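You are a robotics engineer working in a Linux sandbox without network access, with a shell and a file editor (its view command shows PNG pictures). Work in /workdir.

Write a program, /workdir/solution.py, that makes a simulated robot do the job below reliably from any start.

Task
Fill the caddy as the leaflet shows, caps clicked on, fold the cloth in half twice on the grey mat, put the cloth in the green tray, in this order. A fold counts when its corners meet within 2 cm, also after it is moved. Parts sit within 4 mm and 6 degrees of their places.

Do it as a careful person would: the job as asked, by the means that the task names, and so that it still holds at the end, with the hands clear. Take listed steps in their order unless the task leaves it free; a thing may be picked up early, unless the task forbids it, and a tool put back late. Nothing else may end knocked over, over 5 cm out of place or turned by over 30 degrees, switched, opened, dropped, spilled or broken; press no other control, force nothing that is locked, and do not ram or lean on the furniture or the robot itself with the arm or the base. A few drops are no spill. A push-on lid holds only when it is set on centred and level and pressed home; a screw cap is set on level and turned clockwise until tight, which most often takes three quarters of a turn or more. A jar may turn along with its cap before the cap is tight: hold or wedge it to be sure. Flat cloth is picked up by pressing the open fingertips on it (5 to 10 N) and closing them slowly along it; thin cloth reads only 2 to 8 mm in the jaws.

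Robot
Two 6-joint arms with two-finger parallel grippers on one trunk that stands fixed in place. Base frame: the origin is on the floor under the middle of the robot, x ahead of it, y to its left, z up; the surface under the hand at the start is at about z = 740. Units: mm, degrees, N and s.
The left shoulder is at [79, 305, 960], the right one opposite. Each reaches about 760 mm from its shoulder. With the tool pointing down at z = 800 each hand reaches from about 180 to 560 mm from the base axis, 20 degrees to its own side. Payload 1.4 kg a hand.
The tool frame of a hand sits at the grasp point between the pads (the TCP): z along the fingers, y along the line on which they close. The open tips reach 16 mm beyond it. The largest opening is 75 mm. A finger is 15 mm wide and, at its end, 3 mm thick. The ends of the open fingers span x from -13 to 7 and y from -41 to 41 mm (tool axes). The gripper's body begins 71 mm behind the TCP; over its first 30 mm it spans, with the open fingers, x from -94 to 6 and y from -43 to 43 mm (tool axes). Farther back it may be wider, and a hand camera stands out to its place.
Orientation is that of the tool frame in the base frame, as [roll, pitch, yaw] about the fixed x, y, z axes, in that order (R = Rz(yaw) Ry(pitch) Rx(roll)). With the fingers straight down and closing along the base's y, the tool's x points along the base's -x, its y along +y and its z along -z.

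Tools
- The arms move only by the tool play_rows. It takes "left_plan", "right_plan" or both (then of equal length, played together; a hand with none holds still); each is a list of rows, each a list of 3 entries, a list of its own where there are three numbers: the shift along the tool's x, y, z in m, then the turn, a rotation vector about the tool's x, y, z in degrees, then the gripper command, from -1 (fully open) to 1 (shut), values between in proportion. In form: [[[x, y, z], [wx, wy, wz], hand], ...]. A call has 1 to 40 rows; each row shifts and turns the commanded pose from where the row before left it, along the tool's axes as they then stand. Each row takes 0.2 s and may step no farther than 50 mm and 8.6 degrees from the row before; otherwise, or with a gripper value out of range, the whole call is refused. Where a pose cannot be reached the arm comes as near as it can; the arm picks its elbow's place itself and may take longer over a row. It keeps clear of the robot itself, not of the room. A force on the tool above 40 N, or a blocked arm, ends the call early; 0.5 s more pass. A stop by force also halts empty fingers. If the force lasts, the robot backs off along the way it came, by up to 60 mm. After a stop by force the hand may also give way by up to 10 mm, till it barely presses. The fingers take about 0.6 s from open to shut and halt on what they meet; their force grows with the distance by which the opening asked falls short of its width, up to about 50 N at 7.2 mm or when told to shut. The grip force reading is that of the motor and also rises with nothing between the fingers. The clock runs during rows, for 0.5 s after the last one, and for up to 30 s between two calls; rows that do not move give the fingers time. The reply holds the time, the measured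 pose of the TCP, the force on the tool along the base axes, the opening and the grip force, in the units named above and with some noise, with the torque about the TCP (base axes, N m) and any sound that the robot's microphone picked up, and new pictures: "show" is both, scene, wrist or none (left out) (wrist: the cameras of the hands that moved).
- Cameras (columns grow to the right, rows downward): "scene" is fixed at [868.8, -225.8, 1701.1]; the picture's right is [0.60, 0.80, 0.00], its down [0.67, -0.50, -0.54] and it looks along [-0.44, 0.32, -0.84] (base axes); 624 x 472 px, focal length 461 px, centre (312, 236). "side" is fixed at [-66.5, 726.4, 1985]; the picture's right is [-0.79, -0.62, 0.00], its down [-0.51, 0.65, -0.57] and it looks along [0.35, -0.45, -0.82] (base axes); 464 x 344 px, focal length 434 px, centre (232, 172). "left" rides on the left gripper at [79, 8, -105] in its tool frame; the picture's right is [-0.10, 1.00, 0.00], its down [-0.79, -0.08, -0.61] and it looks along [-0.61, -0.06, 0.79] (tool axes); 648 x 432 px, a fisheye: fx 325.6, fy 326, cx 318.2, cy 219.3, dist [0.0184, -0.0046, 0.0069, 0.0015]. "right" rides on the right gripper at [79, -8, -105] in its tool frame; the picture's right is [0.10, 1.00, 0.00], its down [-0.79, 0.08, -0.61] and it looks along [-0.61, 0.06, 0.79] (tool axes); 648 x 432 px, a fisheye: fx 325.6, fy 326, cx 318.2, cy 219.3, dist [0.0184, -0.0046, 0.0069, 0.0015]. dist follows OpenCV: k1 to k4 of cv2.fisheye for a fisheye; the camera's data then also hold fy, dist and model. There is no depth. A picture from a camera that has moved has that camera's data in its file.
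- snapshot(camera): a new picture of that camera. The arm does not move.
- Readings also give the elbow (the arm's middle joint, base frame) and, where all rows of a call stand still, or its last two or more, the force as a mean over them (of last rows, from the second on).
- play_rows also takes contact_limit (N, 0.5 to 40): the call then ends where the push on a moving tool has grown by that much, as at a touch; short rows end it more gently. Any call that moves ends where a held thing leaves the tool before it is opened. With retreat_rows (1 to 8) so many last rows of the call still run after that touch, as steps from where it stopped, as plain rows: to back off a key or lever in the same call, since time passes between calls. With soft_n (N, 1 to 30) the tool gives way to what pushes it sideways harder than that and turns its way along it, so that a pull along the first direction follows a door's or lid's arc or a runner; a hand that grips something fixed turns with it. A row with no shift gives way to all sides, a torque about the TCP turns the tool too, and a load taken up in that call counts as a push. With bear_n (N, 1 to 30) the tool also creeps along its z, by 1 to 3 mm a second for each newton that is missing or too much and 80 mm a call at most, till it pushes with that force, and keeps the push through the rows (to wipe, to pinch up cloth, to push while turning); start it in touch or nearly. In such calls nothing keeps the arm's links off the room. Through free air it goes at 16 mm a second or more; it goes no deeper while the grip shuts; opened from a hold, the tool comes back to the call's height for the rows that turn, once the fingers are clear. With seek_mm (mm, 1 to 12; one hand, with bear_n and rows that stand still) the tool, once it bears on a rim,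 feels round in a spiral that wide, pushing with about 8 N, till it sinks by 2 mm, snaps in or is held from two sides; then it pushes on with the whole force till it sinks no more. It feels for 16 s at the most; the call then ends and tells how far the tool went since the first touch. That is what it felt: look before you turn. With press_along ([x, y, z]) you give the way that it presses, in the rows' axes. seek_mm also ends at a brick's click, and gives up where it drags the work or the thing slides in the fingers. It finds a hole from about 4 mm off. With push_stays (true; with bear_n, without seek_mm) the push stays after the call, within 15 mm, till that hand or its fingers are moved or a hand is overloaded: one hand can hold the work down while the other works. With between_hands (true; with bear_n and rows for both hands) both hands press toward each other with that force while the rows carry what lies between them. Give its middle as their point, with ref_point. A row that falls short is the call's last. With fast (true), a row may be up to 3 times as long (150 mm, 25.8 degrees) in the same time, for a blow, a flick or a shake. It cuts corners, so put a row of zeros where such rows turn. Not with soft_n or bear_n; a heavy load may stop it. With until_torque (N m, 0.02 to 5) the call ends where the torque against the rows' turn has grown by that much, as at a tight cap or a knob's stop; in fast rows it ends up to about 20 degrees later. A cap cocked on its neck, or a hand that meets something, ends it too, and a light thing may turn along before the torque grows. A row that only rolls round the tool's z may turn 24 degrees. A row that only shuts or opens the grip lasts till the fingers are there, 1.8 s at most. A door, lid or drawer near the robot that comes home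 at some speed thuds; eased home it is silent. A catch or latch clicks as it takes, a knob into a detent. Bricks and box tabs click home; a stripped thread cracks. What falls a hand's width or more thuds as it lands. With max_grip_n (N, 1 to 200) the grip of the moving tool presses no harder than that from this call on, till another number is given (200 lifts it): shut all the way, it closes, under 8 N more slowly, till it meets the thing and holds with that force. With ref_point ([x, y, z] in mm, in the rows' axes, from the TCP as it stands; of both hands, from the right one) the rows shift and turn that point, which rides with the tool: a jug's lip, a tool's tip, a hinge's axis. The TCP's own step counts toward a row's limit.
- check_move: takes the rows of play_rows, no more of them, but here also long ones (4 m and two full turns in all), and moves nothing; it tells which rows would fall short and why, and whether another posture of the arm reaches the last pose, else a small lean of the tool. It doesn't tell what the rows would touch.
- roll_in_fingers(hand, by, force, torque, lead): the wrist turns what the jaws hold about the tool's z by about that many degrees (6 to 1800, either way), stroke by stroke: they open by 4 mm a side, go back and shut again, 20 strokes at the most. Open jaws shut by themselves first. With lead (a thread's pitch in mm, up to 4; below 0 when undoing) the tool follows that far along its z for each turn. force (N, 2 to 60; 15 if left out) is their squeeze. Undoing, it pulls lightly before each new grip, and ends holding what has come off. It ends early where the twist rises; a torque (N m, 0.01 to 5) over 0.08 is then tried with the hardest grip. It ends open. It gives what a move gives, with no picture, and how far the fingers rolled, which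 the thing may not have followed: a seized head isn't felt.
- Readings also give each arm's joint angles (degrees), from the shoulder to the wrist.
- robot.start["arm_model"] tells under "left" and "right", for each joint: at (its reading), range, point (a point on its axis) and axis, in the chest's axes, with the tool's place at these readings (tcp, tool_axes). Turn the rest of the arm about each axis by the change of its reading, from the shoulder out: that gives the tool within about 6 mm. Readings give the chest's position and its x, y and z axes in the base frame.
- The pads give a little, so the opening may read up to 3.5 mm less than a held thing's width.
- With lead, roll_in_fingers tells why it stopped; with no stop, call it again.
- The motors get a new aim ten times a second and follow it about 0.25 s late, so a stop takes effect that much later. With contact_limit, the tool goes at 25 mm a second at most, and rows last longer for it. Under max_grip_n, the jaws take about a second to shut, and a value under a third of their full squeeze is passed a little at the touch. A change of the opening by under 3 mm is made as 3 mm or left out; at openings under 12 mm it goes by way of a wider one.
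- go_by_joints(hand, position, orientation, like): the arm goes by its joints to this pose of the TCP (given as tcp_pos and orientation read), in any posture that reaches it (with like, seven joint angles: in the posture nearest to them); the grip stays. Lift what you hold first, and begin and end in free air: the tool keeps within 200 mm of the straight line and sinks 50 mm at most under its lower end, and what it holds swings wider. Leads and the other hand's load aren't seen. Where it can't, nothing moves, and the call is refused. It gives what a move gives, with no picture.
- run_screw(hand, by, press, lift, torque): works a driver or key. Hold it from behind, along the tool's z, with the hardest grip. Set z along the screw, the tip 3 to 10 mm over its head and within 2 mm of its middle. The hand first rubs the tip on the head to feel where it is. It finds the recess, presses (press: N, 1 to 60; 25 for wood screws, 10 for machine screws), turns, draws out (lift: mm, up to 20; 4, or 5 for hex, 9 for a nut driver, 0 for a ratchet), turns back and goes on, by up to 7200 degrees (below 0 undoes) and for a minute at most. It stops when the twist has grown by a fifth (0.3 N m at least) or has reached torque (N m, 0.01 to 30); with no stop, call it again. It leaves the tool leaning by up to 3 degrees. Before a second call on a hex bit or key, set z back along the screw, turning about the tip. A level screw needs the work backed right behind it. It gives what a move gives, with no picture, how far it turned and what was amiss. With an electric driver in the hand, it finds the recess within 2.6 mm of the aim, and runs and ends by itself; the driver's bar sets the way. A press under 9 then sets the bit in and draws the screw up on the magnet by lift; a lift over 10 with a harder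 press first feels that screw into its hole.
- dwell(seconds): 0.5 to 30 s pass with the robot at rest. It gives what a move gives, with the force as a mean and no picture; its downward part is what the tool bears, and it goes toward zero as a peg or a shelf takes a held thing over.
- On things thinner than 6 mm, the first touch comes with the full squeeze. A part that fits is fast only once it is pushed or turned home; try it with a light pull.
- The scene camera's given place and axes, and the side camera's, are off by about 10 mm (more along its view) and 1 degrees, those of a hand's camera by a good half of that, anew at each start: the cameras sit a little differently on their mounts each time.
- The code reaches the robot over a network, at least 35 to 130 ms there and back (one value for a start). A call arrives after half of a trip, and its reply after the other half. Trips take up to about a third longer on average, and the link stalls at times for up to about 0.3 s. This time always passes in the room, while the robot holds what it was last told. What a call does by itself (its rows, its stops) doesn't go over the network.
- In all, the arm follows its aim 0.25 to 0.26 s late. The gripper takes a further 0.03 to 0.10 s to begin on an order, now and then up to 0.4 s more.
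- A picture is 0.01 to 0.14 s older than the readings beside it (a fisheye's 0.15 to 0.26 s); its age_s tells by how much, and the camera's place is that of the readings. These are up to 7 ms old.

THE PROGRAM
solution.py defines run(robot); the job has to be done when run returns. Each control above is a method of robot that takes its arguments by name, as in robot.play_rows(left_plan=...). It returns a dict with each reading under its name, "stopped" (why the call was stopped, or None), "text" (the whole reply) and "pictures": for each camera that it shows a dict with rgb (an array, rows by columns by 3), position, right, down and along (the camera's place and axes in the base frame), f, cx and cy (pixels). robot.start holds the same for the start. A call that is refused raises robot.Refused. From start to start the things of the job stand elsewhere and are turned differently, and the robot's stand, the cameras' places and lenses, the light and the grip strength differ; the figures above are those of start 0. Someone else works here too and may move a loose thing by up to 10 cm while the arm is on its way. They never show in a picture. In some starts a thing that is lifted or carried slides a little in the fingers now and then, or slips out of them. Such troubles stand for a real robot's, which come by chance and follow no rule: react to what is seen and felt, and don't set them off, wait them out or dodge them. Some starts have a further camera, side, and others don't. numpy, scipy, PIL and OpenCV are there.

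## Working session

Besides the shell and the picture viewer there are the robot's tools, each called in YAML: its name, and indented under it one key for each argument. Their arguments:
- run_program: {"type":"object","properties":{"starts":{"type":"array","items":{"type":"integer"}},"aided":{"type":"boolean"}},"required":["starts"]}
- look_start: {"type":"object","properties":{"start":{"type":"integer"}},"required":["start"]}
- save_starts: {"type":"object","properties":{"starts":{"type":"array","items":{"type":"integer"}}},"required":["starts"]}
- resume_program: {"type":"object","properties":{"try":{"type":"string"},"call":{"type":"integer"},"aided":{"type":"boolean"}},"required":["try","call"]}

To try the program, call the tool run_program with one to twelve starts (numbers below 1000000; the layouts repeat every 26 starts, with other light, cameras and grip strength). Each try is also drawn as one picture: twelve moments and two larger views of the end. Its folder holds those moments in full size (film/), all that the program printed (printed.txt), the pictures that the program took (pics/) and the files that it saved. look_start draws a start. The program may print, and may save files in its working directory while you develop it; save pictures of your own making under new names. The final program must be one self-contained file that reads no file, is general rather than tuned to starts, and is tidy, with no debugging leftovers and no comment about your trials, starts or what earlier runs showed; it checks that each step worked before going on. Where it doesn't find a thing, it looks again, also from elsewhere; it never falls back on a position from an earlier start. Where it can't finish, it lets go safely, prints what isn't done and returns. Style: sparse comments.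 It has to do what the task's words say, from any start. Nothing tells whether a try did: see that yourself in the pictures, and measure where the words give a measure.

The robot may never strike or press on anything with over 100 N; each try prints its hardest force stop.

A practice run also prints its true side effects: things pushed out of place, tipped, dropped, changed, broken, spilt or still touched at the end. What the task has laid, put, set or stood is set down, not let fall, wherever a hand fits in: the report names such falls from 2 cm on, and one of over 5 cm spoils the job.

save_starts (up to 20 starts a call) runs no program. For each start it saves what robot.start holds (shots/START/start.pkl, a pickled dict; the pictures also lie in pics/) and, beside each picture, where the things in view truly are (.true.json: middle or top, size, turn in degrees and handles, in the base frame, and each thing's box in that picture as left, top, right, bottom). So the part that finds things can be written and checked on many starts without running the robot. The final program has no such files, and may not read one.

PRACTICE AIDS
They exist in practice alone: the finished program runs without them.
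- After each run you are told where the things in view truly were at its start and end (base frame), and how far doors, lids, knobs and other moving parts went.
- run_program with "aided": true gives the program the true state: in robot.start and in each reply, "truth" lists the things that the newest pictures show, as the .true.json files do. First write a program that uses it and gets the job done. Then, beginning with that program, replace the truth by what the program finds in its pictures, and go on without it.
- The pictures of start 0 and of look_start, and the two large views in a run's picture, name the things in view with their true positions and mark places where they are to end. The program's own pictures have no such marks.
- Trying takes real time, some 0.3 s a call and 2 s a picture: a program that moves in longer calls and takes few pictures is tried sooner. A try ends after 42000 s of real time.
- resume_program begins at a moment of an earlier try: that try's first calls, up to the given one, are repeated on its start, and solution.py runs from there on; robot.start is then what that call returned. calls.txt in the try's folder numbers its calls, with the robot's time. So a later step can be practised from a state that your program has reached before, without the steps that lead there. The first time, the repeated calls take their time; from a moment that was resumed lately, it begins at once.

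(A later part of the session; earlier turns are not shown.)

```bash
cd /workdir
cp src/m_cloth.py dev/old16_m_cloth.txt; cp src/l_pinch.py dev/old16_l_pinch.txt
PYTHONPATH=. python3 - <<'E'
from ed import *
f='src/m_cloth.py'
sub(f,"self.carry(poses(np.inf, 1), 6, wide)\n","""self.carry(poses(np.inf, -2), 6, wide)
        for arm, (tool,) in poses(np.inf, -2).items():
            self.settle(arm, (tool * Pose(rears[arm])).p, rears[arm], 1.5, 1)
""")
sub(f,"self.carry(poses(short, 1, 1, 1 - low), 5, free=False)","self.carry(poses(short, -2, -2, 1 - low), 5, free=False)")
sub(f,"((17, 9), (8, 9))","((12, 9), (4, 9))")
E
cat > dev/np.py <<'E'
def _nip_at(self, arm, corner, edges, layers, depth, force, inward, sense):
    """inward: the hand faces the cloth; sense: side (of cross(UP,out)) whose edge is to go up"""
    out = unit(sum(edges)); way = np.cross(UP, out); arm.facing = 1 if inward else -1
    pitch = K('pin', -8) if inward else K('pout', 20)
    grip = lambda spot, width, lean=0: self.posture(arm, spot, way, arm.facing, [lean], pitch, width, [40 * UP], (0, -8, 8, -16, 16))
    for _ in range(3):
        self.hover(arm, grip(level(corner - depth * out, self.ground(corner)), 60), 60)
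        view = self.look(arm)
        seen = cloth_corner([view], corner, *edges, self.ground(corner) + 2 * layers - 1, 60)
        self.tell('end ' + arm.side, seen, view)
        if seen is None: break
        miss, corner = norm(seen - corner), seen
        if miss < 12: break
    spot = level(corner - depth * out, self.ground(corner)); width = K('w', 46)
    self.grip(arm, width); tool = grip(spot, width)
    self.touch(arm, tool, -7 * UP)
    self.play({arm: np.linspace(arm.order, self.bearing_on(arm, -force * UP, fingertip(tool.R)), 3)[1:]})
    self.fingers(arm, way)
    widths = np.r_[np.linspace(arm.opening, 13, int(arm.opening / 6))[1:], 0, 0]
    tool = arm.tool(); L = K('roll', 0)
    leans = sense * L * np.clip((2 * depth + 14 - widths) / 10, 0, 1)
    tools = Pose(np.tile(self.tip(arm), (len(widths), 1)), turn(np.outer(leans, out)) @ tool.R) * Pose(-TIP)
    changes = np.nan_to_num(arm.joints(tools) - arm.joints(tool))
    with suppress(Slipped):
        self.play({arm: arm.order + changes}, [jaw(width) for width in widths])
    self.fingers(arm, way)
    held = self.clinch(arm)
    self.tell('nip ' + arm.side, None, self.look(arm))
    return corner, way, held

_pick, _stretched, _unroll, _fold_again = Folder.pick, Folder.stretched, Folder.unroll, Folder.fold_again
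def pick(self, arm, corner, edges, depth, layers, facings):
    if not K('n1', 0): return _pick(self, arm, corner, edges, depth, layers, facings)
    global HELD; HELD = K('held', .45)
    more = depth - 30 + 2 * HAND[arm.side]
    return _nip_at(self, arm, corner, edges, 1, K('n1', 0) + more / 3, 3.5 + more / 4, True, HAND[arm.side])
def stretched(self, edge, back, up, yaw):
    if not K('n1', 0): return _stretched(self, edge, back, up, yaw)
    return {arm: (p, np.cross(UP, edge.R @ heading(HAND[arm.side] * (90 - yaw)))) for arm, (p, _) in _stretched(self, edge, back, up, yaw).items()}
def let_go(self, hinges, low, pitch):
    tools = {arm: self.holding(arm, spot + low * UP, way, pitch, [35 * UP]) for arm, (spot, way) in hinges.items()}
    self.carry({arm: [tool] for arm, tool in tools.items()}, free=False)
    for arm, tool in tools.items(): self.settle(arm, (tool * Pose(TIP)).p, TIP, 1.5, 2)
    for arm in tools: self.tell('laid ' + arm.side, None, self.look(arm))
    for arm in tools: self.grip(arm, K('wide', 36))
    self.tell('open')
    self.carry({arm: [tool.shifted(35 * UP)] for arm, tool in tools.items()}, 8)
    for arm in tools: self.tell('freed ' + arm.side, None, self.look(arm))
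def unroll(self, hinges, layers):
    if layers > 1 or not K('n1', 0): return _unroll(self, hinges, layers)
    let_go(self, hinges, 5, 0)
def fold_again(self):
    if not K('n2', 0): return _fold_again(self)
    arm, corner, target = self.peeler, self.ends[self.left], self.ends[self.right]
    across = unit(target - corner); ahead = np.cross(UP, across)
    self.park(self.other(arm))
    corner, way, held = _nip_at(self, arm, corner, (ahead, -across), 2, K('n2', 0), 3.5, False, 1)
    start = level(self.tip(arm)); out = unit(ahead + across); spot = target - K('n2', 0) * out + K('hy', 0) * across
    pose = lambda p, yaw, pitch: self.holding(arm, p, np.cross(UP, rot(2, yaw) @ ahead), pitch)
    self.carry({arm: [pose(start + 20 * UP + 3 * across, 45, 25), pose(start + 55 * UP + 25 * across - 12 * ahead, 35, 35)]}, 10)
    self.tell('raised', None, self.look(arm))
    mid = (start + spot) / 2; r = norm(spot - start) / 2
    arc = [(mid - r * np.cos(np.radians(a)) * across + K('arc', .8) * r * np.sin(np.radians(a)) * UP - K('back', 25) * np.sin(np.radians(a)) * ahead, 45 * np.cos(np.radians(a)), 25 + 20 * np.sin(np.radians(a))) for a in (60, 90, 120, 150, 168)]
    self.carry({arm: [pose(*via) for via in arc[:2]]}, 12)
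    self.tell('mid', None, self.look(arm)); self.shot('mid')
    self.carry({arm: [pose(*via) for via in arc[2:]]}, 12)
    let_go(self, {arm: (spot, np.cross(UP, out))}, 7, 20)
    self.stack = target, (ahead, across)
    self.park(self.left)
    self.tell('above', None, self.watch(self.right, target - 15 * out))
Folder.pick, Folder.stretched, Folder.unroll, Folder.fold_again = pick, stretched, unroll, fold_again
E
./var.sh none "[dict(steps=['fold_once','fold_again'],truth=1,in1=3,close1=5,n2=6,**d) for d in (dict(n1=5,slides=0),dict(),dict(n1=9,slides=0),dict(back=70,arc=.45),dict(n1=5,roll=12,slides=0),dict(roll=12))]" dbg cdbg np cgo; python3 -c "import solution"
```

```text
(no output)
```

run_program:
  starts: [3,4,12,13,14,24,22,2,29,30,38,40]
  aided: true

```text
start 3: the program ran to its end; ended at 232 s after 103 calls; force stops 0; side effects: none; picture: runs/152_start3/film.png
truly, at the start (base frame, mm): marker caddy middle [557.0, 248.0, 763.0], turned -171.0 degrees; black marker middle [373.0, 397.0, 755.0], turned -90.0 degrees; blue marker middle [373.0, 485.0, 755.0], turned -90.0 degrees; red marker middle [373.0, 355.0, 755.0], turned -90.0 degrees; green marker middle [373.0, 441.0, 755.0], turned -90.0 degrees; board eraser middle [669.0, 444.0, 755.0], turned 115.0 degrees; board spray bottle middle [512.0, 400.0, 798.0], turned -144.0 degrees; black marker cap middle [531.0, 483.0, 750.0], turned 92.0 degrees; blue marker cap middle [363.0, 272.0, 750.0], turned -70.0 degrees; red marker cap middle [464.0, 522.0, 750.0], turned -166.0 degrees; green marker cap middle [273.0, 469.0, 750.0], turned 80.0 degrees; cloth middle [473.0, -29.0, 744.0], its own corners [[293.0, 92.0, 743.0], [351.0, -208.0, 743.0], [652.0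, -145.0, 743.0], [598.0, 139.0, 743.0]], 99% lying open; grey mat top [484.0, -5.0, 742.0], turned -90.0 degrees; tray top [680.0, -327.0, 744.0], turned -90.0 degrees
truly, at the end (base frame, mm): marker caddy middle [557.0, 248.0, 763.0], turned -171.0 degrees; black marker middle [373.0, 397.0, 755.0], turned -90.0 degrees; blue marker middle [373.0, 485.0, 755.0], turned -90.0 degrees; red marker middle [373.0, 355.0, 755.0], turned -90.0 degrees; green marker middle [373.0, 441.0, 755.0], turned -90.0 degrees; board eraser middle [669.0, 444.0, 755.0], turned 115.0 degrees; board spray bottle middle [512.0, 400.0, 798.0], turned -144.0 degrees; black marker cap middle [531.0, 483.0, 750.0], turned 92.0 degrees; blue marker cap middle [363.0, 272.0, 750.0], turned -70.0 degrees; red marker cap middle [464.0, 522.0, 750.0], turned -166.0 degrees; green marker cap middle [273.0, 469.0, 750.0], turned 80.0 degrees; cloth middle [390.0, -76.0, 752.0], its own corners [[361.0, -69.0, 766.0], [460.0, -162.0, 745.0], [462.0, -167.0, 743.0], [452.0, -160.0, 750.0]], 26% lying open; grey mat top [484.0, -5.0, 742.0], turned -90.0 degrees; tray top [680.0, -327.0, 744.0], turned -90.0 degrees
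calls 103 real 375

start 4: the program ran to its end; ended at 325 s after 166 calls; force stops 0; side effects: none; picture: runs/152_start4/film.png
truly, at the start (base frame, mm): marker caddy middle [601.0, 348.0, 763.0], turned 131.0 degrees; black marker middle [373.0, 447.0, 755.0], turned -90.0 degrees; blue marker middle [373.0, 535.0, 755.0], turned -90.0 degrees; red marker middle [373.0, 405.0, 755.0], turned -90.0 degrees; green marker middle [373.0, 491.0, 755.0], turned -90.0 degrees; board eraser middle [580.0, 525.0, 755.0], turned 60.0 degrees; board spray bottle middle [388.0, 284.0, 798.0], turned -156.0 degrees; black marker cap middle [320.0, 331.0, 750.0], turned -85.0 degrees; blue marker cap middle [431.0, 357.0, 750.0], turned -128.0 degrees; red marker cap middle [476.0, 251.0, 751.0], turned 85.0 degrees; green marker cap middle [487.0, 554.0, 750.0], turned 136.0 degrees; cloth middle [511.0, 55.0, 744.0], its own corners [[341.0, 189.0, 743.0], [376.0, -115.0, 743.0], [681.0, -74.0, 743.0], [648.0, 213.0, 743.0]], 99% lying open; grey mat top [484.0, 45.0, 742.0], turned -90.0 degrees; tray top [662.0, -274.0, 744.0], turned -88.0 degrees
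truly, at the end (base frame, mm): marker caddy middle [601.0, 348.0, 763.0], turned 131.0 degrees; black marker middle [373.0, 447.0, 755.0], turned -90.0 degrees; blue marker middle [373.0, 535.0, 755.0], turned -90.0 degrees; red marker middle [373.0, 405.0, 755.0], turned -90.0 degrees; green marker middle [373.0, 491.0, 755.0], turned -90.0 degrees; board eraser middle [580.0, 525.0, 755.0], turned 60.0 degrees; board spray bottle middle [574.0, 407.0, 804.0], turned -101.0 degrees; black marker cap middle [320.0, 331.0, 750.0], turned -85.0 degrees; blue marker cap middle [431.0, 357.0, 750.0], turned -128.0 degrees; red marker cap middle [476.0, 251.0, 751.0], turned 85.0 degrees; green marker cap middle [487.0, 554.0, 750.0], turned 136.0 degrees; cloth middle [434.0, -21.0, 755.0], its own corners [[394.0, -14.0, 775.0], [451.0, -103.0, 750.0], [508.0, -90.0, 743.0], [508.0, -82.0, 748.0]], 21% lying open; grey mat top [484.0, 45.0, 742.0], turned -90.0 degrees; tray top [662.0, -274.0, 744.0], turned -88.0 degrees
calls 166 real 477

start 12: the program ran to its end; ended at 293 s after 144 calls; force stops 0; side effects: none; picture: runs/152_start12/film.png
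truly, at the start (base frame, mm): marker caddy middle [571.0, 362.0, 763.0], turned -6.0 degrees; black marker middle [423.0, 497.0, 755.0], turned -90.0 degrees; blue marker middle [423.0, 585.0, 755.0], turned -90.0 degrees; red marker middle [423.0, 455.0, 755.0], turned -90.0 degrees; green marker middle [423.0, 541.0, 755.0], turned -90.0 degrees; board eraser middle [563.0, 501.0, 755.0], turned -7.0 degrees; board spray bottle middle [325.0, 233.0, 798.0], turned 72.0 degrees; black marker cap middle [327.0, 352.0, 750.0], turned 163.0 degrees; blue marker cap middle [429.0, 307.0, 750.0], turned -158.0 degrees; red marker cap middle [325.0, 452.0, 750.0], turned -124.0 degrees; green marker cap middle [723.0, 469.0, 750.0], turned -174.0 degrees; cloth middle [534.0, 95.0, 744.0], its own corners [[363.0, 227.0, 743.0], [400.0, -76.0, 743.0], [705.0, -32.0, 743.0], [670.0, 253.0, 743.0]], 99% lying open; grey mat top [534.0, 95.0, 742.0], turned -90.0 degrees; tray top [695.0, -223.0, 744.0], turned -107.0 degrees
truly, at the end (base frame, mm): marker caddy middle [571.0, 362.0, 763.0], turned -6.0 degrees; black marker middle [423.0, 497.0, 755.0], turned -90.0 degrees; blue marker middle [423.0, 585.0, 755.0], turned -90.0 degrees; red marker middle [423.0, 455.0, 755.0], turned -90.0 degrees; green marker middle [423.0, 541.0, 755.0], turned -90.0 degrees; board eraser middle [563.0, 501.0, 755.0], turned -7.0 degrees; board spray bottle middle [629.0, 334.0, 804.0], turned 23.0 degrees; black marker cap middle [327.0, 352.0, 750.0], turned 163.0 degrees; blue marker cap middle [429.0, 307.0, 750.0], turned -158.0 degrees; red marker cap middle [325.0, 452.0, 750.0], turned -124.0 degrees; green marker cap middle [723.0, 469.0, 750.0], turned -174.0 degrees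; cloth middle [502.0, 15.0, 758.0], its own corners [[517.0, 55.0, 747.0], [579.0, -43.0, 743.0], [524.0, -45.0, 743.0], [586.0, -50.0, 743.0]], 23% lying open; grey mat top [534.0, 95.0, 742.0], turned -90.0 degrees; tray top [695.0, -223.0, 744.0], turned -107.0 degrees
calls 144 real 399

start 13: the program ran to its end; ended at 290 s after 145 calls; force stops 0; side effects: none; picture: runs/152_start13/film.png
truly, at the start (base frame, mm): marker caddy middle [539.0, 350.0, 763.0], turned -90.0 degrees; black marker middle [373.0, 447.0, 755.0], turned -90.0 degrees; blue marker middle [373.0, 535.0, 755.0], turned -90.0 degrees; red marker middle [373.0, 405.0, 755.0], turned -90.0 degrees; green marker middle [373.0, 491.0, 755.0], turned -90.0 degrees; board eraser middle [590.0, 506.0, 755.0], turned 178.0 degrees; board spray bottle middle [324.0, 269.0, 798.0], turned -22.0 degrees; black marker cap middle [297.0, 352.0, 750.0], turned -135.0 degrees; blue marker cap middle [408.0, 255.0, 750.0], turned 131.0 degrees; red marker cap middle [680.0, 458.0, 750.0], turned -103.0 degrees; green marker cap middle [641.0, 355.0, 750.0], turned -53.0 degrees; cloth middle [471.0, 13.0, 744.0], its own corners [[302.0, 149.0, 743.0], [333.0, -155.0, 743.0], [639.0, -118.0, 743.0], [610.0, 169.0, 743.0]], 99% lying open; grey mat top [484.0, 45.0, 742.0], turned -90.0 degrees; tray top [588.0, -255.0, 744.0], turned -91.0 degrees
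truly, at the end (base frame, mm): marker caddy middle [539.0, 350.0, 763.0], turned -90.0 degrees; black marker middle [373.0, 447.0, 755.0], turned -90.0 degrees; blue marker middle [373.0, 535.0, 755.0], turned -90.0 degrees; red marker middle [373.0, 405.0, 755.0], turned -90.0 degrees; green marker middle [373.0, 491.0, 755.0], turned -90.0 degrees; board eraser middle [590.0, 506.0, 755.0], turned 178.0 degrees; board spray bottle middle [518.0, 290.0, 804.0], turned -83.0 degrees; black marker cap middle [297.0, 352.0, 750.0], turned -135.0 degrees; blue marker cap middle [408.0, 255.0, 750.0], turned 131.0 degrees; red marker cap middle [680.0, 458.0, 750.0], turned -103.0 degrees; green marker cap middle [641.0, 355.0, 750.0], turned -53.0 degrees; cloth middle [474.0, 6.0, 752.0], its own corners [[552.0, -103.0, 748.0], [573.0, -93.0, 756.0], [492.0, -91.0, 743.0], [484.0, 184.0, 744.0]], 40% lying open; grey mat top [484.0, 45.0, 742.0], turned -90.0 degrees; tray top [588.0, -255.0, 744.0], turned -91.0 degrees
calls 145 real 407

start 14: the program ran to its end; ended at 336 s after 175 calls; force stops 0; side effects: none; picture: runs/152_start14/film.png
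truly, at the start (base frame, mm): marker caddy middle [522.0, 297.0, 763.0], turned -86.0 degrees; black marker middle [373.0, 347.0, 755.0], turned -90.0 degrees; blue marker middle [373.0, 435.0, 755.0], turned -90.0 degrees; red marker middle [373.0, 305.0, 755.0], turned -90.0 degrees; green marker middle [373.0, 391.0, 755.0], turned -90.0 degrees; board eraser middle [652.0, 215.0, 755.0], turned -85.0 degrees; board spray bottle middle [535.0, 440.0, 798.0], turned 80.0 degrees; black marker cap middle [367.0, 246.0, 750.0], turned -37.0 degrees; blue marker cap middle [290.0, 194.0, 750.0], turned 41.0 degrees; red marker cap middle [377.0, 160.0, 750.0], turned 153.0 degrees; green marker cap middle [428.0, 218.0, 750.0], turned -153.0 degrees; cloth middle [520.0, -78.0, 744.0], its own corners [[362.0, 70.0, 743.0], [370.0, -235.0, 743.0], [678.0, -221.0, 743.0], [671.0, 67.0, 743.0]], 99% lying open; grey mat top [484.0, -55.0, 742.0], turned -90.0 degrees; tray top [715.0, -398.0, 744.0], turned -92.0 degrees
truly, at the end (base frame, mm): marker caddy middle [522.0, 297.0, 763.0], turned -86.0 degrees; black marker middle [373.0, 347.0, 755.0], turned -90.0 degrees; blue marker middle [373.0, 435.0, 755.0], turned -90.0 degrees; red marker middle [373.0, 305.0, 755.0], turned -90.0 degrees; green marker middle [373.0, 391.0, 755.0], turned -90.0 degrees; board eraser middle [652.0, 215.0, 755.0], turned -85.0 degrees; board spray bottle middle [535.0, 440.0, 798.0], turned 80.0 degrees; black marker cap middle [367.0, 246.0, 750.0], turned -37.0 degrees; blue marker cap middle [290.0, 194.0, 750.0], turned 41.0 degrees; red marker cap middle [377.0, 160.0, 750.0], turned 153.0 degrees; green marker cap middle [428.0, 218.0, 750.0], turned -153.0 degrees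; cloth middle [402.0, -98.0, 756.0], its own corners [[457.0, -90.0, 754.0], [466.0, -180.0, 753.0], [469.0, -185.0, 743.0], [472.0, -171.0, 749.0]], 25% lying open; grey mat top [484.0, -55.0, 742.0], turned -90.0 degrees; tray top [715.0, -398.0, 744.0], turned -92.0 degrees
calls 175 real 467

start 24: the program ran to its end; ended at 307 s after 152 calls; force stops 0; side effects: none; picture: runs/152_start24/film.png
truly, at the start (base frame, mm): marker caddy middle [494.0, 211.0, 763.0], turned -103.0 degrees; black marker middle [323.0, 297.0, 755.0], turned -90.0 degrees; blue marker middle [323.0, 385.0, 755.0], turned -90.0 degrees; red marker middle [323.0, 255.0, 755.0], turned -90.0 degrees; green marker middle [323.0, 341.0, 755.0], turned -90.0 degrees; board eraser middle [544.0, 371.0, 755.0], turned -23.0 degrees; board spray bottle middle [612.0, 156.0, 798.0], turned 4.0 degrees; black marker cap middle [314.0, 115.0, 750.0], turned 28.0 degrees; blue marker cap middle [235.0, 128.0, 750.0], turned -21.0 degrees; red marker cap middle [294.0, 151.0, 750.0], turned -113.0 degrees; green marker cap middle [276.0, 432.0, 750.0], turned -65.0 degrees; cloth middle [481.0, -129.0, 744.0], its own corners [[315.0, 10.0, 743.0], [340.0, -294.0, 743.0], [647.0, -263.0, 741.0], [623.0, 24.0, 743.0]], 99% lying open; grey mat top [434.0, -105.0, 742.0], turned -90.0 degrees; tray top [644.0, -424.0, 744.0], turned -105.0 degrees
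truly, at the end (base frame, mm): marker caddy middle [494.0, 211.0, 763.0], turned -103.0 degrees; black marker middle [323.0, 297.0, 755.0], turned -90.0 degrees; blue marker middle [323.0, 385.0, 755.0], turned -90.0 degrees; red marker middle [323.0, 255.0, 755.0], turned -90.0 degrees; green marker middle [323.0, 341.0, 755.0], turned -90.0 degrees; board eraser middle [544.0, 371.0, 755.0], turned -23.0 degrees; board spray bottle middle [462.0, 158.0, 804.0], turned -122.0 degrees; black marker cap middle [314.0, 115.0, 750.0], turned 28.0 degrees; blue marker cap middle [235.0, 128.0, 750.0], turned -21.0 degrees; red marker cap middle [294.0, 151.0, 750.0], turned -113.0 degrees; green marker cap middle [276.0, 432.0, 750.0], turned -65.0 degrees; cloth middle [371.0, -91.0, 744.0], its own corners [[458.0, 47.0, 744.0], [424.0, -243.0, 755.0], [427.0, -249.0, 743.0], [458.0, 50.0, 743.0]], 51% lying open; grey mat top [434.0, -105.0, 742.0], turned -90.0 degrees; tray top [644.0, -424.0, 744.0], turned -105.0 degrees
calls 152 real 423

start 22: the program ran to its end; ended at 307 s after 158 calls; force stops 0; side effects: none; picture: runs/152_start22/film.png
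truly, at the start (base frame, mm): marker caddy middle [589.0, 200.0, 763.0], turned -90.0 degrees; black marker middle [423.0, 297.0, 755.0], turned -90.0 degrees; blue marker middle [423.0, 385.0, 755.0], turned -90.0 degrees; red marker middle [423.0, 255.0, 755.0], turned -90.0 degrees; green marker middle [423.0, 341.0, 755.0], turned -90.0 degrees; board eraser middle [595.0, 369.0, 755.0], turned -155.0 degrees; board spray bottle middle [480.0, 180.0, 798.0], turned -35.0 degrees; black marker cap middle [350.0, 95.0, 750.0], turned 29.0 degrees; blue marker cap middle [322.0, 309.0, 750.0], turned 0.0 degrees; red marker cap middle [674.0, 239.0, 750.0], turned 13.0 degrees; green marker cap middle [475.0, 123.0, 750.0], turned -176.0 degrees; cloth middle [582.0, -85.0, 744.0], its own corners [[408.0, 44.0, 743.0], [451.0, -259.0, 743.0], [755.0, -209.0, 741.0], [715.0, 77.0, 743.0]], 99% lying open; grey mat top [534.0, -105.0, 742.0], turned -90.0 degrees; tray top [609.0, -443.0, 744.0], turned -91.0 degrees
truly, at the end (base frame, mm): marker caddy middle [589.0, 200.0, 763.0], turned -90.0 degrees; black marker middle [423.0, 297.0, 755.0], turned -90.0 degrees; blue marker middle [423.0, 385.0, 755.0], turned -90.0 degrees; red marker middle [423.0, 255.0, 755.0], turned -90.0 degrees; green marker middle [423.0, 341.0, 755.0], turned -90.0 degrees; board eraser middle [595.0, 369.0, 755.0], turned -155.0 degrees; board spray bottle middle [480.0, 180.0, 798.0], turned -35.0 degrees; black marker cap middle [350.0, 95.0, 750.0], turned 29.0 degrees; blue marker cap middle [322.0, 309.0, 750.0], turned 0.0 degrees; red marker cap middle [674.0, 239.0, 750.0], turned 13.0 degrees; green marker cap middle [475.0, 123.0, 750.0], turned -176.0 degrees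; cloth middle [475.0, -167.0, 760.0], its own corners [[436.0, -150.0, 794.0], [509.0, -223.0, 746.0], [546.0, -232.0, 743.0], [516.0, -238.0, 755.0]], 18% lying open; grey mat top [534.0, -105.0, 742.0], turned -90.0 degrees; tray top [609.0, -443.0, 744.0], turned -91.0 degrees
calls 158 real 511

start 2: the program ran to its end; ended at 183 s after 82 calls; force stops 0; side effects: wb cloth is still touched; picture: runs/152_start2/film.png
truly, at the start (base frame, mm): marker caddy middle [621.0, 293.0, 763.0], turned 115.0 degrees; black marker middle [373.0, 397.0, 755.0], turned -90.0 degrees; blue marker middle [373.0, 485.0, 755.0], turned -90.0 degrees; red marker middle [373.0, 355.0, 755.0], turned -90.0 degrees; green marker middle [373.0, 441.0, 755.0], turned -90.0 degrees; board eraser middle [516.0, 470.0, 755.0], turned 110.0 degrees; board spray bottle middle [448.0, 219.0, 798.0], turned 57.0 degrees; black marker cap middle [411.0, 278.0, 750.0], turned 159.0 degrees; blue marker cap middle [315.0, 304.0, 750.0], turned 10.0 degrees; red marker cap middle [389.0, 217.0, 750.0], turned 65.0 degrees; green marker cap middle [287.0, 60.0, 751.0], turned -91.0 degrees; cloth middle [471.0, -35.0, 744.0], its own corners [[303.0, 101.0, 743.0], [333.0, -202.0, 743.0], [639.0, -167.0, 743.0], [611.0, 120.0, 743.0]], 99% lying open; grey mat top [484.0, -5.0, 742.0], turned -90.0 degrees; tray top [602.0, -321.0, 744.0], turned -103.0 degrees
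truly, at the end (base frame, mm): marker caddy middle [621.0, 293.0, 763.0], turned 115.0 degrees; black marker middle [373.0, 397.0, 755.0], turned -90.0 degrees; blue marker middle [373.0, 485.0, 755.0], turned -90.0 degrees; red marker middle [373.0, 355.0, 755.0], turned -90.0 degrees; green marker middle [373.0, 441.0, 755.0], turned -90.0 degrees; board eraser middle [516.0, 470.0, 755.0], turned 110.0 degrees; board spray bottle middle [612.0, 356.0, 804.0], turned 65.0 degrees; black marker cap middle [411.0, 278.0, 750.0], turned 159.0 degrees; blue marker cap middle [315.0, 304.0, 750.0], turned 10.0 degrees; red marker cap middle [389.0, 217.0, 750.0], turned 65.0 degrees; green marker cap middle [286.0, 59.0, 751.0], turned -103.0 degrees; cloth middle [470.0, -38.0, 744.0], its own corners [[303.0, 97.0, 743.0], [334.0, -202.0, 743.0], [633.0, -172.0, 743.0], [611.0, 120.0, 743.0]], 97% lying open; grey mat top [484.0, -5.0, 742.0], turned -90.0 degrees; tray top [602.0, -321.0, 744.0], turned -103.0 degrees; green tray middle [602.0, -321.0, 755.0], turned -103.0 degrees; blue charging module middle [559.0, -490.0, 762.0], turned -87.0 degrees
calls 82 real 211

start 29: the program ran to its end; ended at 469 s after 238 calls; force stops 0; side effects: none; picture: runs/152_start29/film.png
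truly, at the start (base frame, mm): marker caddy middle [557.0, 248.0, 763.0], turned -171.0 degrees; black marker middle [373.0, 397.0, 755.0], turned -90.0 degrees; blue marker middle [373.0, 485.0, 755.0], turned -90.0 degrees; red marker middle [373.0, 355.0, 755.0], turned -90.0 degrees; green marker middle [373.0, 441.0, 755.0], turned -90.0 degrees; board eraser middle [669.0, 444.0, 755.0], turned 115.0 degrees; board spray bottle middle [512.0, 400.0, 798.0], turned -144.0 degrees; black marker cap middle [531.0, 483.0, 750.0], turned 92.0 degrees; blue marker cap middle [363.0, 272.0, 750.0], turned -70.0 degrees; red marker cap middle [464.0, 522.0, 750.0], turned -166.0 degrees; green marker cap middle [273.0, 469.0, 750.0], turned 80.0 degrees; cloth middle [473.0, -29.0, 744.0], its own corners [[293.0, 92.0, 743.0], [351.0, -208.0, 743.0], [652.0, -145.0, 743.0], [598.0, 139.0, 743.0]], 99% lying open; grey mat top [484.0, -5.0, 742.0], turned -90.0 degrees; tray top [680.0, -327.0, 744.0], turned -90.0 degrees
truly, at the end (base frame, mm): marker caddy middle [557.0, 248.0, 763.0], turned -171.0 degrees; black marker middle [373.0, 397.0, 755.0], turned -90.0 degrees; blue marker middle [373.0, 485.0, 755.0], turned -90.0 degrees; red marker middle [373.0, 355.0, 755.0], turned -90.0 degrees; green marker middle [373.0, 441.0, 755.0], turned -90.0 degrees; board eraser middle [669.0, 444.0, 755.0], turned 115.0 degrees; board spray bottle middle [512.0, 400.0, 798.0], turned -144.0 degrees; black marker cap middle [531.0, 483.0, 750.0], turned 92.0 degrees; blue marker cap middle [363.0, 272.0, 750.0], turned -70.0 degrees; red marker cap middle [464.0, 522.0, 750.0], turned -166.0 degrees; green marker cap middle [273.0, 469.0, 750.0], turned 80.0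 degrees; cloth middle [410.0, -11.0, 744.0], its own corners [[481.0, 136.0, 745.0], [478.0, -161.0, 745.0], [482.0, -163.0, 743.0], [484.0, 142.0, 743.0]], 53% lying open; grey mat top [484.0, -5.0, 742.0], turned -90.0 degrees; tray top [680.0, -327.0, 744.0], turned -90.0 degrees
calls 238 real 526

start 30: the program ran to its end; ended at 592 s after 295 calls; force stops 0; side effects: none; picture: runs/152_start30/film.png
truly, at the start (base frame, mm): marker caddy middle [601.0, 348.0, 763.0], turned 131.0 degrees; black marker middle [373.0, 447.0, 755.0], turned -90.0 degrees; blue marker middle [373.0, 535.0, 755.0], turned -90.0 degrees; red marker middle [373.0, 405.0, 755.0], turned -90.0 degrees; green marker middle [373.0, 491.0, 755.0], turned -90.0 degrees; board eraser middle [580.0, 525.0, 755.0], turned 60.0 degrees; board spray bottle middle [388.0, 284.0, 798.0], turned -156.0 degrees; black marker cap middle [320.0, 331.0, 750.0], turned -85.0 degrees; blue marker cap middle [431.0, 357.0, 750.0], turned -128.0 degrees; red marker cap middle [476.0, 251.0, 751.0], turned 85.0 degrees; green marker cap middle [487.0, 554.0, 750.0], turned 136.0 degrees; cloth middle [511.0, 55.0, 744.0], its own corners [[341.0, 189.0, 743.0], [376.0, -115.0, 743.0], [681.0, -74.0, 743.0], [648.0, 213.0, 743.0]], 99% lying open; grey mat top [484.0, 45.0, 742.0], turned -90.0 degrees; tray top [662.0, -274.0, 744.0], turned -88.0 degrees
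truly, at the end (base frame, mm): marker caddy middle [601.0, 348.0, 763.0], turned 131.0 degrees; black marker middle [373.0, 447.0, 755.0], turned -90.0 degrees; blue marker middle [373.0, 535.0, 755.0], turned -90.0 degrees; red marker middle [373.0, 405.0, 755.0], turned -90.0 degrees; green marker middle [373.0, 491.0, 755.0], turned -90.0 degrees; board eraser middle [580.0, 525.0, 755.0], turned 60.0 degrees; board spray bottle middle [576.0, 408.0, 804.0], turned -162.0 degrees; black marker cap middle [320.0, 331.0, 750.0], turned -85.0 degrees; blue marker cap middle [431.0, 357.0, 750.0], turned -128.0 degrees; red marker cap middle [476.0, 251.0, 751.0], turned 85.0 degrees; green marker cap middle [487.0, 554.0, 750.0], turned 136.0 degrees; cloth middle [410.0, -23.0, 751.0], its own corners [[468.0, -98.0, 756.0], [473.0, -93.0, 751.0], [476.0, -99.0, 743.0], [470.0, -96.0, 751.0]], 24% lying open; grey mat top [484.0, 45.0, 742.0], turned -90.0 degrees; tray top [662.0, -274.0, 744.0], turned -88.0 degrees
calls 295 real 661

start 38: the program ran to its end; ended at 428 s after 216 calls; force stops 0; side effects: none; picture: runs/152_start38/film.png
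truly, at the start (base frame, mm): marker caddy middle [571.0, 362.0, 763.0], turned -6.0 degrees; black marker middle [423.0, 497.0, 755.0], turned -90.0 degrees; blue marker middle [423.0, 585.0, 755.0], turned -90.0 degrees; red marker middle [423.0, 455.0, 755.0], turned -90.0 degrees; green marker middle [423.0, 541.0, 755.0], turned -90.0 degrees; board eraser middle [563.0, 501.0, 755.0], turned -7.0 degrees; board spray bottle middle [325.0, 233.0, 798.0], turned 72.0 degrees; black marker cap middle [327.0, 352.0, 750.0], turned 163.0 degrees; blue marker cap middle [429.0, 307.0, 750.0], turned -158.0 degrees; red marker cap middle [325.0, 452.0, 750.0], turned -124.0 degrees; green marker cap middle [723.0, 469.0, 750.0], turned -174.0 degrees; cloth middle [534.0, 95.0, 744.0], its own corners [[363.0, 227.0, 743.0], [400.0, -76.0, 743.0], [705.0, -32.0, 743.0], [670.0, 253.0, 743.0]], 99% lying open; grey mat top [534.0, 95.0, 742.0], turned -90.0 degrees; tray top [695.0, -223.0, 744.0], turned -107.0 degrees
truly, at the end (base frame, mm): marker caddy middle [571.0, 362.0, 763.0], turned -6.0 degrees; black marker middle [423.0, 497.0, 755.0], turned -90.0 degrees; blue marker middle [423.0, 585.0, 755.0], turned -90.0 degrees; red marker middle [423.0, 455.0, 755.0], turned -90.0 degrees; green marker middle [423.0, 541.0, 755.0], turned -90.0 degrees; board eraser middle [563.0, 501.0, 755.0], turned -7.0 degrees; board spray bottle middle [631.0, 336.0, 804.0], turned 143.0 degrees; black marker cap middle [327.0, 352.0, 750.0], turned 163.0 degrees; blue marker cap middle [429.0, 307.0, 750.0], turned -158.0 degrees; red marker cap middle [325.0, 452.0, 750.0], turned -124.0 degrees; green marker cap middle [723.0, 469.0, 750.0], turned -174.0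 degrees; cloth middle [473.0, 24.0, 752.0], its own corners [[540.0, -40.0, 761.0], [546.0, -38.0, 745.0], [552.0, -36.0, 743.0], [547.0, -41.0, 747.0]], 25% lying open; grey mat top [534.0, 95.0, 742.0], turned -90.0 degrees; tray top [695.0, -223.0, 744.0], turned -107.0 degrees
calls 216 real 504

start 40: the program ran to its end; ended at 363 s after 179 calls; force stops 0; side effects: none; picture: runs/152_start40/film.png
truly, at the start (base frame, mm): marker caddy middle [522.0, 297.0, 763.0], turned -86.0 degrees; black marker middle [373.0, 347.0, 755.0], turned -90.0 degrees; blue marker middle [373.0, 435.0, 755.0], turned -90.0 degrees; red marker middle [373.0, 305.0, 755.0], turned -90.0 degrees; green marker middle [373.0, 391.0, 755.0], turned -90.0 degrees; board eraser middle [652.0, 215.0, 755.0], turned -85.0 degrees; board spray bottle middle [535.0, 440.0, 798.0], turned 80.0 degrees; black marker cap middle [367.0, 246.0, 750.0], turned -37.0 degrees; blue marker cap middle [290.0, 194.0, 750.0], turned 41.0 degrees; red marker cap middle [377.0, 160.0, 750.0], turned 153.0 degrees; green marker cap middle [428.0, 218.0, 750.0], turned -153.0 degrees; cloth middle [520.0, -78.0, 744.0], its own corners [[362.0, 70.0, 743.0], [370.0, -235.0, 743.0], [678.0, -221.0, 743.0], [671.0, 67.0, 743.0]], 99% lying open; grey mat top [484.0, -55.0, 742.0], turned -90.0 degrees; tray top [715.0, -398.0, 744.0], turned -92.0 degrees
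truly, at the end (base frame, mm): marker caddy middle [522.0, 297.0, 763.0], turned -86.0 degrees; black marker middle [373.0, 347.0, 755.0], turned -90.0 degrees; blue marker middle [373.0, 435.0, 755.0], turned -90.0 degrees; red marker middle [373.0, 305.0, 755.0], turned -90.0 degrees; green marker middle [373.0, 391.0, 755.0], turned -90.0 degrees; board eraser middle [652.0, 215.0, 755.0], turned -85.0 degrees; board spray bottle middle [535.0, 440.0, 798.0], turned 80.0 degrees; black marker cap middle [367.0, 246.0, 750.0], turned -37.0 degrees; blue marker cap middle [290.0, 194.0, 750.0], turned 41.0 degrees; red marker cap middle [377.0, 160.0, 750.0], turned 153.0 degrees; green marker cap middle [428.0, 218.0, 750.0], turned -153.0 degrees; cloth middle [435.0, -159.0, 750.0], its own corners [[504.0, -229.0, 754.0], [517.0, -207.0, 753.0], [521.0, -212.0, 743.0], [505.0, -232.0, 760.0]], 26% lying open; grey mat top [484.0, -55.0, 742.0], turned -90.0 degrees; tray top [715.0, -398.0, 744.0], turned -92.0 degrees
calls 179 real 487
```

```bash
cd /workdir && cat > np.sh <<'E'
#!/bin/bash
for d in runs/$1_start*; do echo "== ${d#*start} $(grep -a VARIANT $d/out.txt | sed "s/.*'n2'//")"; grep -a -E "$2" $d/out.txt | sed -E 's/ +/ /g; s/, /,/g; s/c3 [^|]*\|//; s/inner slid/sl/' | cut -c1-${3:-95}; done
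E
chmod +x np.sh; ./np.sh 152 "pinch|insets|FOLD|STUCK|Trace|^raised|^laid |^freed"
```

```text
== 12 : 6, 'n1': 9, 'slides': 0}
 pinch left tilt 10 z 0.4 0.8 -> 0.1 sl -23.2 opening 2.7
 pinch right tilt 4 z -1.2 -1.3 -> -1.3 sl -21.5 opening 2.0
 insets [10. -5.] [9. 6.] span 291
laid left 98  -4,-18,14| 60,10,3| 293 309 top 45 2.3 1.2 
laid right 99  -4,-18,14| 60,10,3| 293 309 top 45 2.3 1.2 
freed left 103  -6,-23,13| 57,3,0| 294 309 top 32 36.3 36.3 
freed right 104  -6,-23,13| 57,3,0| 294 309 top 32 36.3 36.3 
FOLD_ONCE 114  -6,-23,13| 57,3,0| 294 309 top 32 74.9 74.9 
 pinch left tilt 21 z 0.3 0.6 -> -0.3 sl -24.7 opening 0.8
raised 129  -8,-23,7| 55,2,0| 275 284 top 62 0.8 74.9 
laid left 135  -7,100,4| 55,2,0| 70,0,6| SPREAD 126 xy 126 top 49 0.8 74.9 
freed left 138  -7,100,4| 55,2,0| 62,-5,0| SPREAD 126 xy 126 top 47 35.9 74.9 
FOLD_AGAIN 144  -7,100,4| 55,2,0| 62,-5,0| SPREAD 126 xy 126 top 47 35.9 74.9 
== 13 : 6, 'n1': 5, 'slides': 0}
 pinch left tilt 10 z -0.3 -0.2 -> -0.3 sl -22.7 opening 2.0
 pinch right tilt 4 z 0.1 -0.4 -> -0.1 sl -21.4 opening 1.4
 insets [ 7. -4.] [7. 4.] span 295
laid left 95  68,-23,13| 64,-2,5| 287 308 top 38 2.0 1.0 
laid right 96  68,-23,13| 64,-2,5| 287 308 top 38 2.0 1.0 
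freed left 100  78,-34,8| 70,-4,19| 277 307 top 37 36.0 36.0 
freed right 101  78,-34,8| 70,-4,19| 277 307 top 37 36.0 36.0 
FOLD_ONCE 111  78,-34,8| 70,-4,19| 277 307 top 37 75.1 75.1 
 pinch left tilt 21 z -1.1 -0.2 -> -0.8 sl -25.6 opening 1.7
raised 128  66,-62,61| 70,-4,19| 253 307 top 67 1.7 75.1 
laid left 136  65,-8,14| 72,-3,19| -8,274,1| SPREAD 292 xy 291 top 49 1.4 75.1 
freed left 139  60,-12,5| 81,-2,13| -8,275,1| SPREAD 295 xy 295 top 48 35.4 75.1 
FOLD_AGAIN 145  60,-12,5| 81,-2,13| -8,275,1| SPREAD 295 xy 295 top 48 35.4 75.1 
== 14 : 6}
 pinch left tilt 2 z -0.7 0.3 -> 0.6 sl 2.9 opening 2.2
 pinch right tilt 2 z -0.0 0.8 -> 0.4 sl 1.4 opening 1.9
 insets [ 21. -22.] [26. 25.] span 272
FOLD_ONCE 145  -3,-4,9| -3,5,10| 298 307 top 11 75.0 74.6 
 pinch left tilt 20 z -0.8 0.1 -> -0.7 sl -26.1 opening 1.1
raised 159  -9,-5,2| -4,5,10| 271 283 top 59 1.0 74.6 
laid left 166  -11,104,3| -3,4,9| -5,1,9| SPREAD 105 xy 105 top 70 1.0 74.6 
freed left 169  -12,95,11| -3,5,10| 3,14,6| SPREAD 96 xy 96 top 70 35.9 74.6 
FOLD_AGAIN 175  -12,95,11| -3,5,10| 3,14,6| SPREAD 96 xy 96 top 70 35.9 74.6 
== 2 : 6, 'n1': 5, 'slides': 0}
 pinch left tilt 31 z -0.3 0.1 -> -0.1 sl -23.9 opening 0.0
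 pinch right tilt 10 z -0.0 -0.7 -> -0.3 sl -20.6 opening 2.2
STUCK the cloth is out of reach
== 22 : 6, 'n1': 5, 'roll': 12, 'slides': 0}
 pinch left tilt 13 z -0.2 -0.2 -> 0.3 sl -24.6 opening 2.0
 pinch right tilt 15 z -0.4 -0.7 -> 1.3 sl -20.0 opening 0.0
 pinch right tilt 15 z -0.4 -0.4 -> 1.1 sl -20.1 opening 0.0
 pinch right tilt 15 z -0.7 -1.0 -> 0.5 sl -18.7 opening 2.0
 insets [ 9. -2.] [12. 4.] span 287
 pinch right tilt 14 z -0.7 -1.1 -> 0.4 sl -16.4 opening 0.0
 insets [ 9. -2.] [11. 9.] span 281
laid left 109  -7,-21,13| -5,0,3| 290 310 top 40 2.0 2.0 
laid right 110  -7,-21,13| -5,0,3| 290 310 top 40 2.0 2.0 
freed left 114  -21,-27,6| -26,3,2| 278 309 top 40 35.9 35.9 
freed right 115  -21,-27,6| -26,3,2| 278 309 top 40 35.9 35.9 
FOLD_ONCE 126  -21,-27,6| -26,3,2| 278 309 top 40 74.9 74.9 
 pinch left tilt 21 z -0.6 -0.1 -> -0.4 sl -28.9 opening 2.0
raised 141  -18,-7,-21| -27,2,2| 267 281 top 54 2.0 74.9 
laid left 149  -103,72,52| -31,5,2| 1,-1,12| SPREAD 136 xy 127 top 65 2.0 74.9 
freed left 152  -110,82,51| -37,9,3| -30,-6,12| SPREAD 146 xy 137 top 63 35.9 74.9 
FOLD_AGAIN 158  -110,82,51| -37,9,3| -30,-6,12| SPREAD 146 xy 137 top 63 35.9 74.9 
== 24 : 6, 'roll': 12}
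 pinch left tilt 2 z -0.4 0.5 -> 0.2 sl 1.0 opening 1.6
 pinch right tilt 5 z -0.7 1.6 -> 1.1 sl 2.8 opening 2.4
 insets [ 19. -21.] [31. 17.] span 280
FOLD_ONCE 121  0,-4,9| -0,9,12| 295 308 top 13 42.4 74.4 
 pinch right tilt 23 z -0.2 -0.1 -> 0.9 sl -24.9 opening 0.0
raised 138  0,-3,1| -3,6,12| 292 301 top 13 42.4 0.0 
laid right 144  0,-3,1| -0,3,8| 295 301 top 10 42.4 0.0 
freed right 147  0,-3,1| -3,6,12| 292 301 top 13 42.4 36.0 
FOLD_AGAIN 152  0,-3,1| -3,6,12| 292 301 top 13 42.4 75.2 
== 29 : 6, 'roll': 12}
 pinch left tilt 5 z -1.9 0.9 -> 0.5 sl 2.8 opening 1.7
 pinch right tilt 4 z -1.9 0.5 -> 0.3 sl 3.3 opening 1.7
 insets [ 20. -24.] [27. 21.] span 273
FOLD_ONCE 209  -3,-5,11| -2,3,2| 299 307 top 12 74.6 74.6 
 pinch left tilt 34 z -0.6 0.1 -> 0.5 sl -25.6 opening 0.0
raised 223  -3,-6,2| -4,2,2| 297 305 top 11 0.0 74.6 
laid left 229  -3,-6,2| -4,2,2| 297 305 top 11 0.0 74.6 
freed left 232  -3,-6,2| -4,2,2| 297 305 top 11 36.0 74.6 
FOLD_AGAIN 238  -3,-6,2| -4,2,2| 297 305 top 11 36.0 74.6 
== 3 : 6, 'back': 70, 'arc': 0.45}
 pinch left tilt 5 z -1.9 0.6 -> 0.2 sl 2.5 opening 2.2
 pinch right tilt 5 z -1.8 0.9 -> 0.6 sl 2.9 opening 2.0
 insets [ 20. -23.] [28. 21.] span 274
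FOLD_ONCE 73  -2,-6,12| -2,5,2| 297 308 top 13 74.8 75.0 
 pinch left tilt 32 z -0.6 -0.2 -> -0.7 sl -23.9 opening 2.0
raised 86  -7,-3,5| -2,5,2| 276 283 top 60 1.7 75.0 
laid left 94  -101,96,21| -2,5,2| -5,7,8| SPREAD 141 xy 139 top 37 1.7 75.0 
freed left 97  -101,98,23| -2,5,2| -10,7,7| SPREAD 143 xy 141 top 38 35.8 75.0 
FOLD_AGAIN 103  -101,98,23| -2,5,2| -10,7,7| SPREAD 143 xy 141 top 38 35.8 75.0 
== 30 : 6}
 pinch left tilt 2 z -0.2 0.4 -> 0.3 sl 2.5 opening 1.6
 pinch right tilt 1 z 0.0 0.6 -> 0.3 sl 2.5 opening 2.5
 insets [ 21. -21.] [22. 24.] span 274
FOLD_ONCE 267  -4,-5,9| -3,8,10| 295 308 top 11 75.0 74.7 
 pinch left tilt 36 z -0.6 -0.0 -> -1.4 sl -25.3 opening 1.6
raised 280  -5,-3,1| -4,7,10| 272 283 top 70 1.6 74.7 
laid left 286  -9,7,11| -2,6,8| -4,3,8| SPREAD 16 xy 11 top 41 1.6 74.7 
freed left 289  -8,1,13| -3,6,8| -6,3,8| SPREAD 15 xy 8 top 39 35.6 74.7 
FOLD_AGAIN 295  -8,1,13| -3,6,8| -6,3,8| SPREAD 15 xy 8 top 39 35.6 74.7 
== 38 : 6, 'n1': 9, 'slides': 0}
 pinch left tilt 10 z -0.2 -0.1 -> -0.3 sl -22.3 opening 1.9
 pinch right tilt 6 z -0.8 -1.0 -> -1.0 sl -20.6 opening 2.4
 insets [ 7. -7.] [11. 6.] span 294
laid left 171  2,-10,14| -15,5,4| 291 308 top 22 1.4 1.9 
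laid right 172  2,-10,14| -15,5,4| 291 308 top 22 1.4 1.9 
freed left 176  13,-21,13| -11,-3,1| 287 308 top 22 35.5 36.0 
freed right 177  13,-21,13| -11,-3,1| 287 308 top 22 35.5 36.0 
FOLD_ONCE 187  13,-21,13| -11,-3,1| 287 308 top 22 74.4 74.9 
 pinch left tilt 21 z -0.5 0.2 -> -0.5 sl -25.7 opening 1.7
raised 201  -7,-8,-1| -8,-2,2| 276 282 top 65 1.7 74.9 
laid left 207  -10,2,11| -6,-2,2| 0,-4,10| SPREAD 15 xy 12 top 45 1.7 74.9 
freed left 210  -12,-4,18| -6,-2,2| -5,-5,4| SPREAD 22 xy 13 top 44 35.5 74.9 
FOLD_AGAIN 216  -12,-4,18| -6,-2,2| -5,-5,4| SPREAD 22 xy 13 top 44 35.5 74.9 
== 4 : 6, 'n1': 5, 'roll': 12, 'slides': 0}
 pinch left tilt 15 z -1.0 -0.6 -> -0.6 sl -26.7 opening 1.5
 pinch right tilt 15 z -0.3 -0.4 -> 0.9 sl -21.4 opening 0.0
 pinch right tilt 15 z -0.4 -0.6 -> 1.1 sl -19.3 opening 0.0
 insets [ 9. -2.] [9. 3.] span 293
laid left 118  -8,-12,11| -21,-3,1| 296 308 top 25 1.3 1.3 
laid right 119  -8,-12,11| -21,-3,1| 296 308 top 25 1.3 1.3 
freed left 123  -46,-37,4| -37,-7,5| 280 308 top 28 36.3 36.5 
freed right 124  -46,-37,4| -37,-7,5| 280 308 top 28 36.3 36.5 
FOLD_ONCE 135  -46,-37,4| -37,-7,5| 280 308 top 28 75.0 75.0 
 pinch left tilt 23 z -1.4 -0.5 -> -1.0 sl -27.1 opening 2.3
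raised 149  -62,-16,-37| -51,-10,4| 273 281 top 56 1.9 75.0 
laid left 157  -113,65,33| -58,-14,8| 0,0,4| SPREAD 134 xy 130 top 48 1.9 75.0 
freed left 160  -116,73,32| -57,-14,7| -0,8,5| SPREAD 141 xy 137 top 46 35.9 75.0 
FOLD_AGAIN 166  -116,73,32| -57,-14,7| -0,8,5| SPREAD 141 xy 137 top 46 35.9 75.0 
== 40 : 6, 'back': 70, 'arc': 0.45}
 pinch left tilt 2 z -0.1 0.9 -> 0.9 sl 1.8 opening 1.6
 pinch right tilt 2 z -0.3 0.5 -> 0.4 sl 2.2 opening 2.6
 insets [ 22. -22.] [26. 26.] span 274
FOLD_ONCE 150  -2,-3,2| -5,4,10| 300 307 top 11 41.9 74.9 
 pinch right tilt 20 z -1.4 -1.4 -> -1.3 sl -21.5 opening 2.6
raised 165  -1,-1,1| -5,5,10| 270 279 top 57 41.9 2.6 
laid right 171  -5,-2,10| -3,4,8| -3,-3,9| SPREAD 11 xy 7 top 47 41.9 1.6 
freed right 174  -17,-17,11| -4,5,10| -16,-20,17| SPREAD 31 xy 28 top 30 41.9 35.8 
FOLD_AGAIN 179  -17,-17,11| -4,5,10| -16,-20,17| SPREAD 31 xy 28 top 30 41.9 74.6 
```

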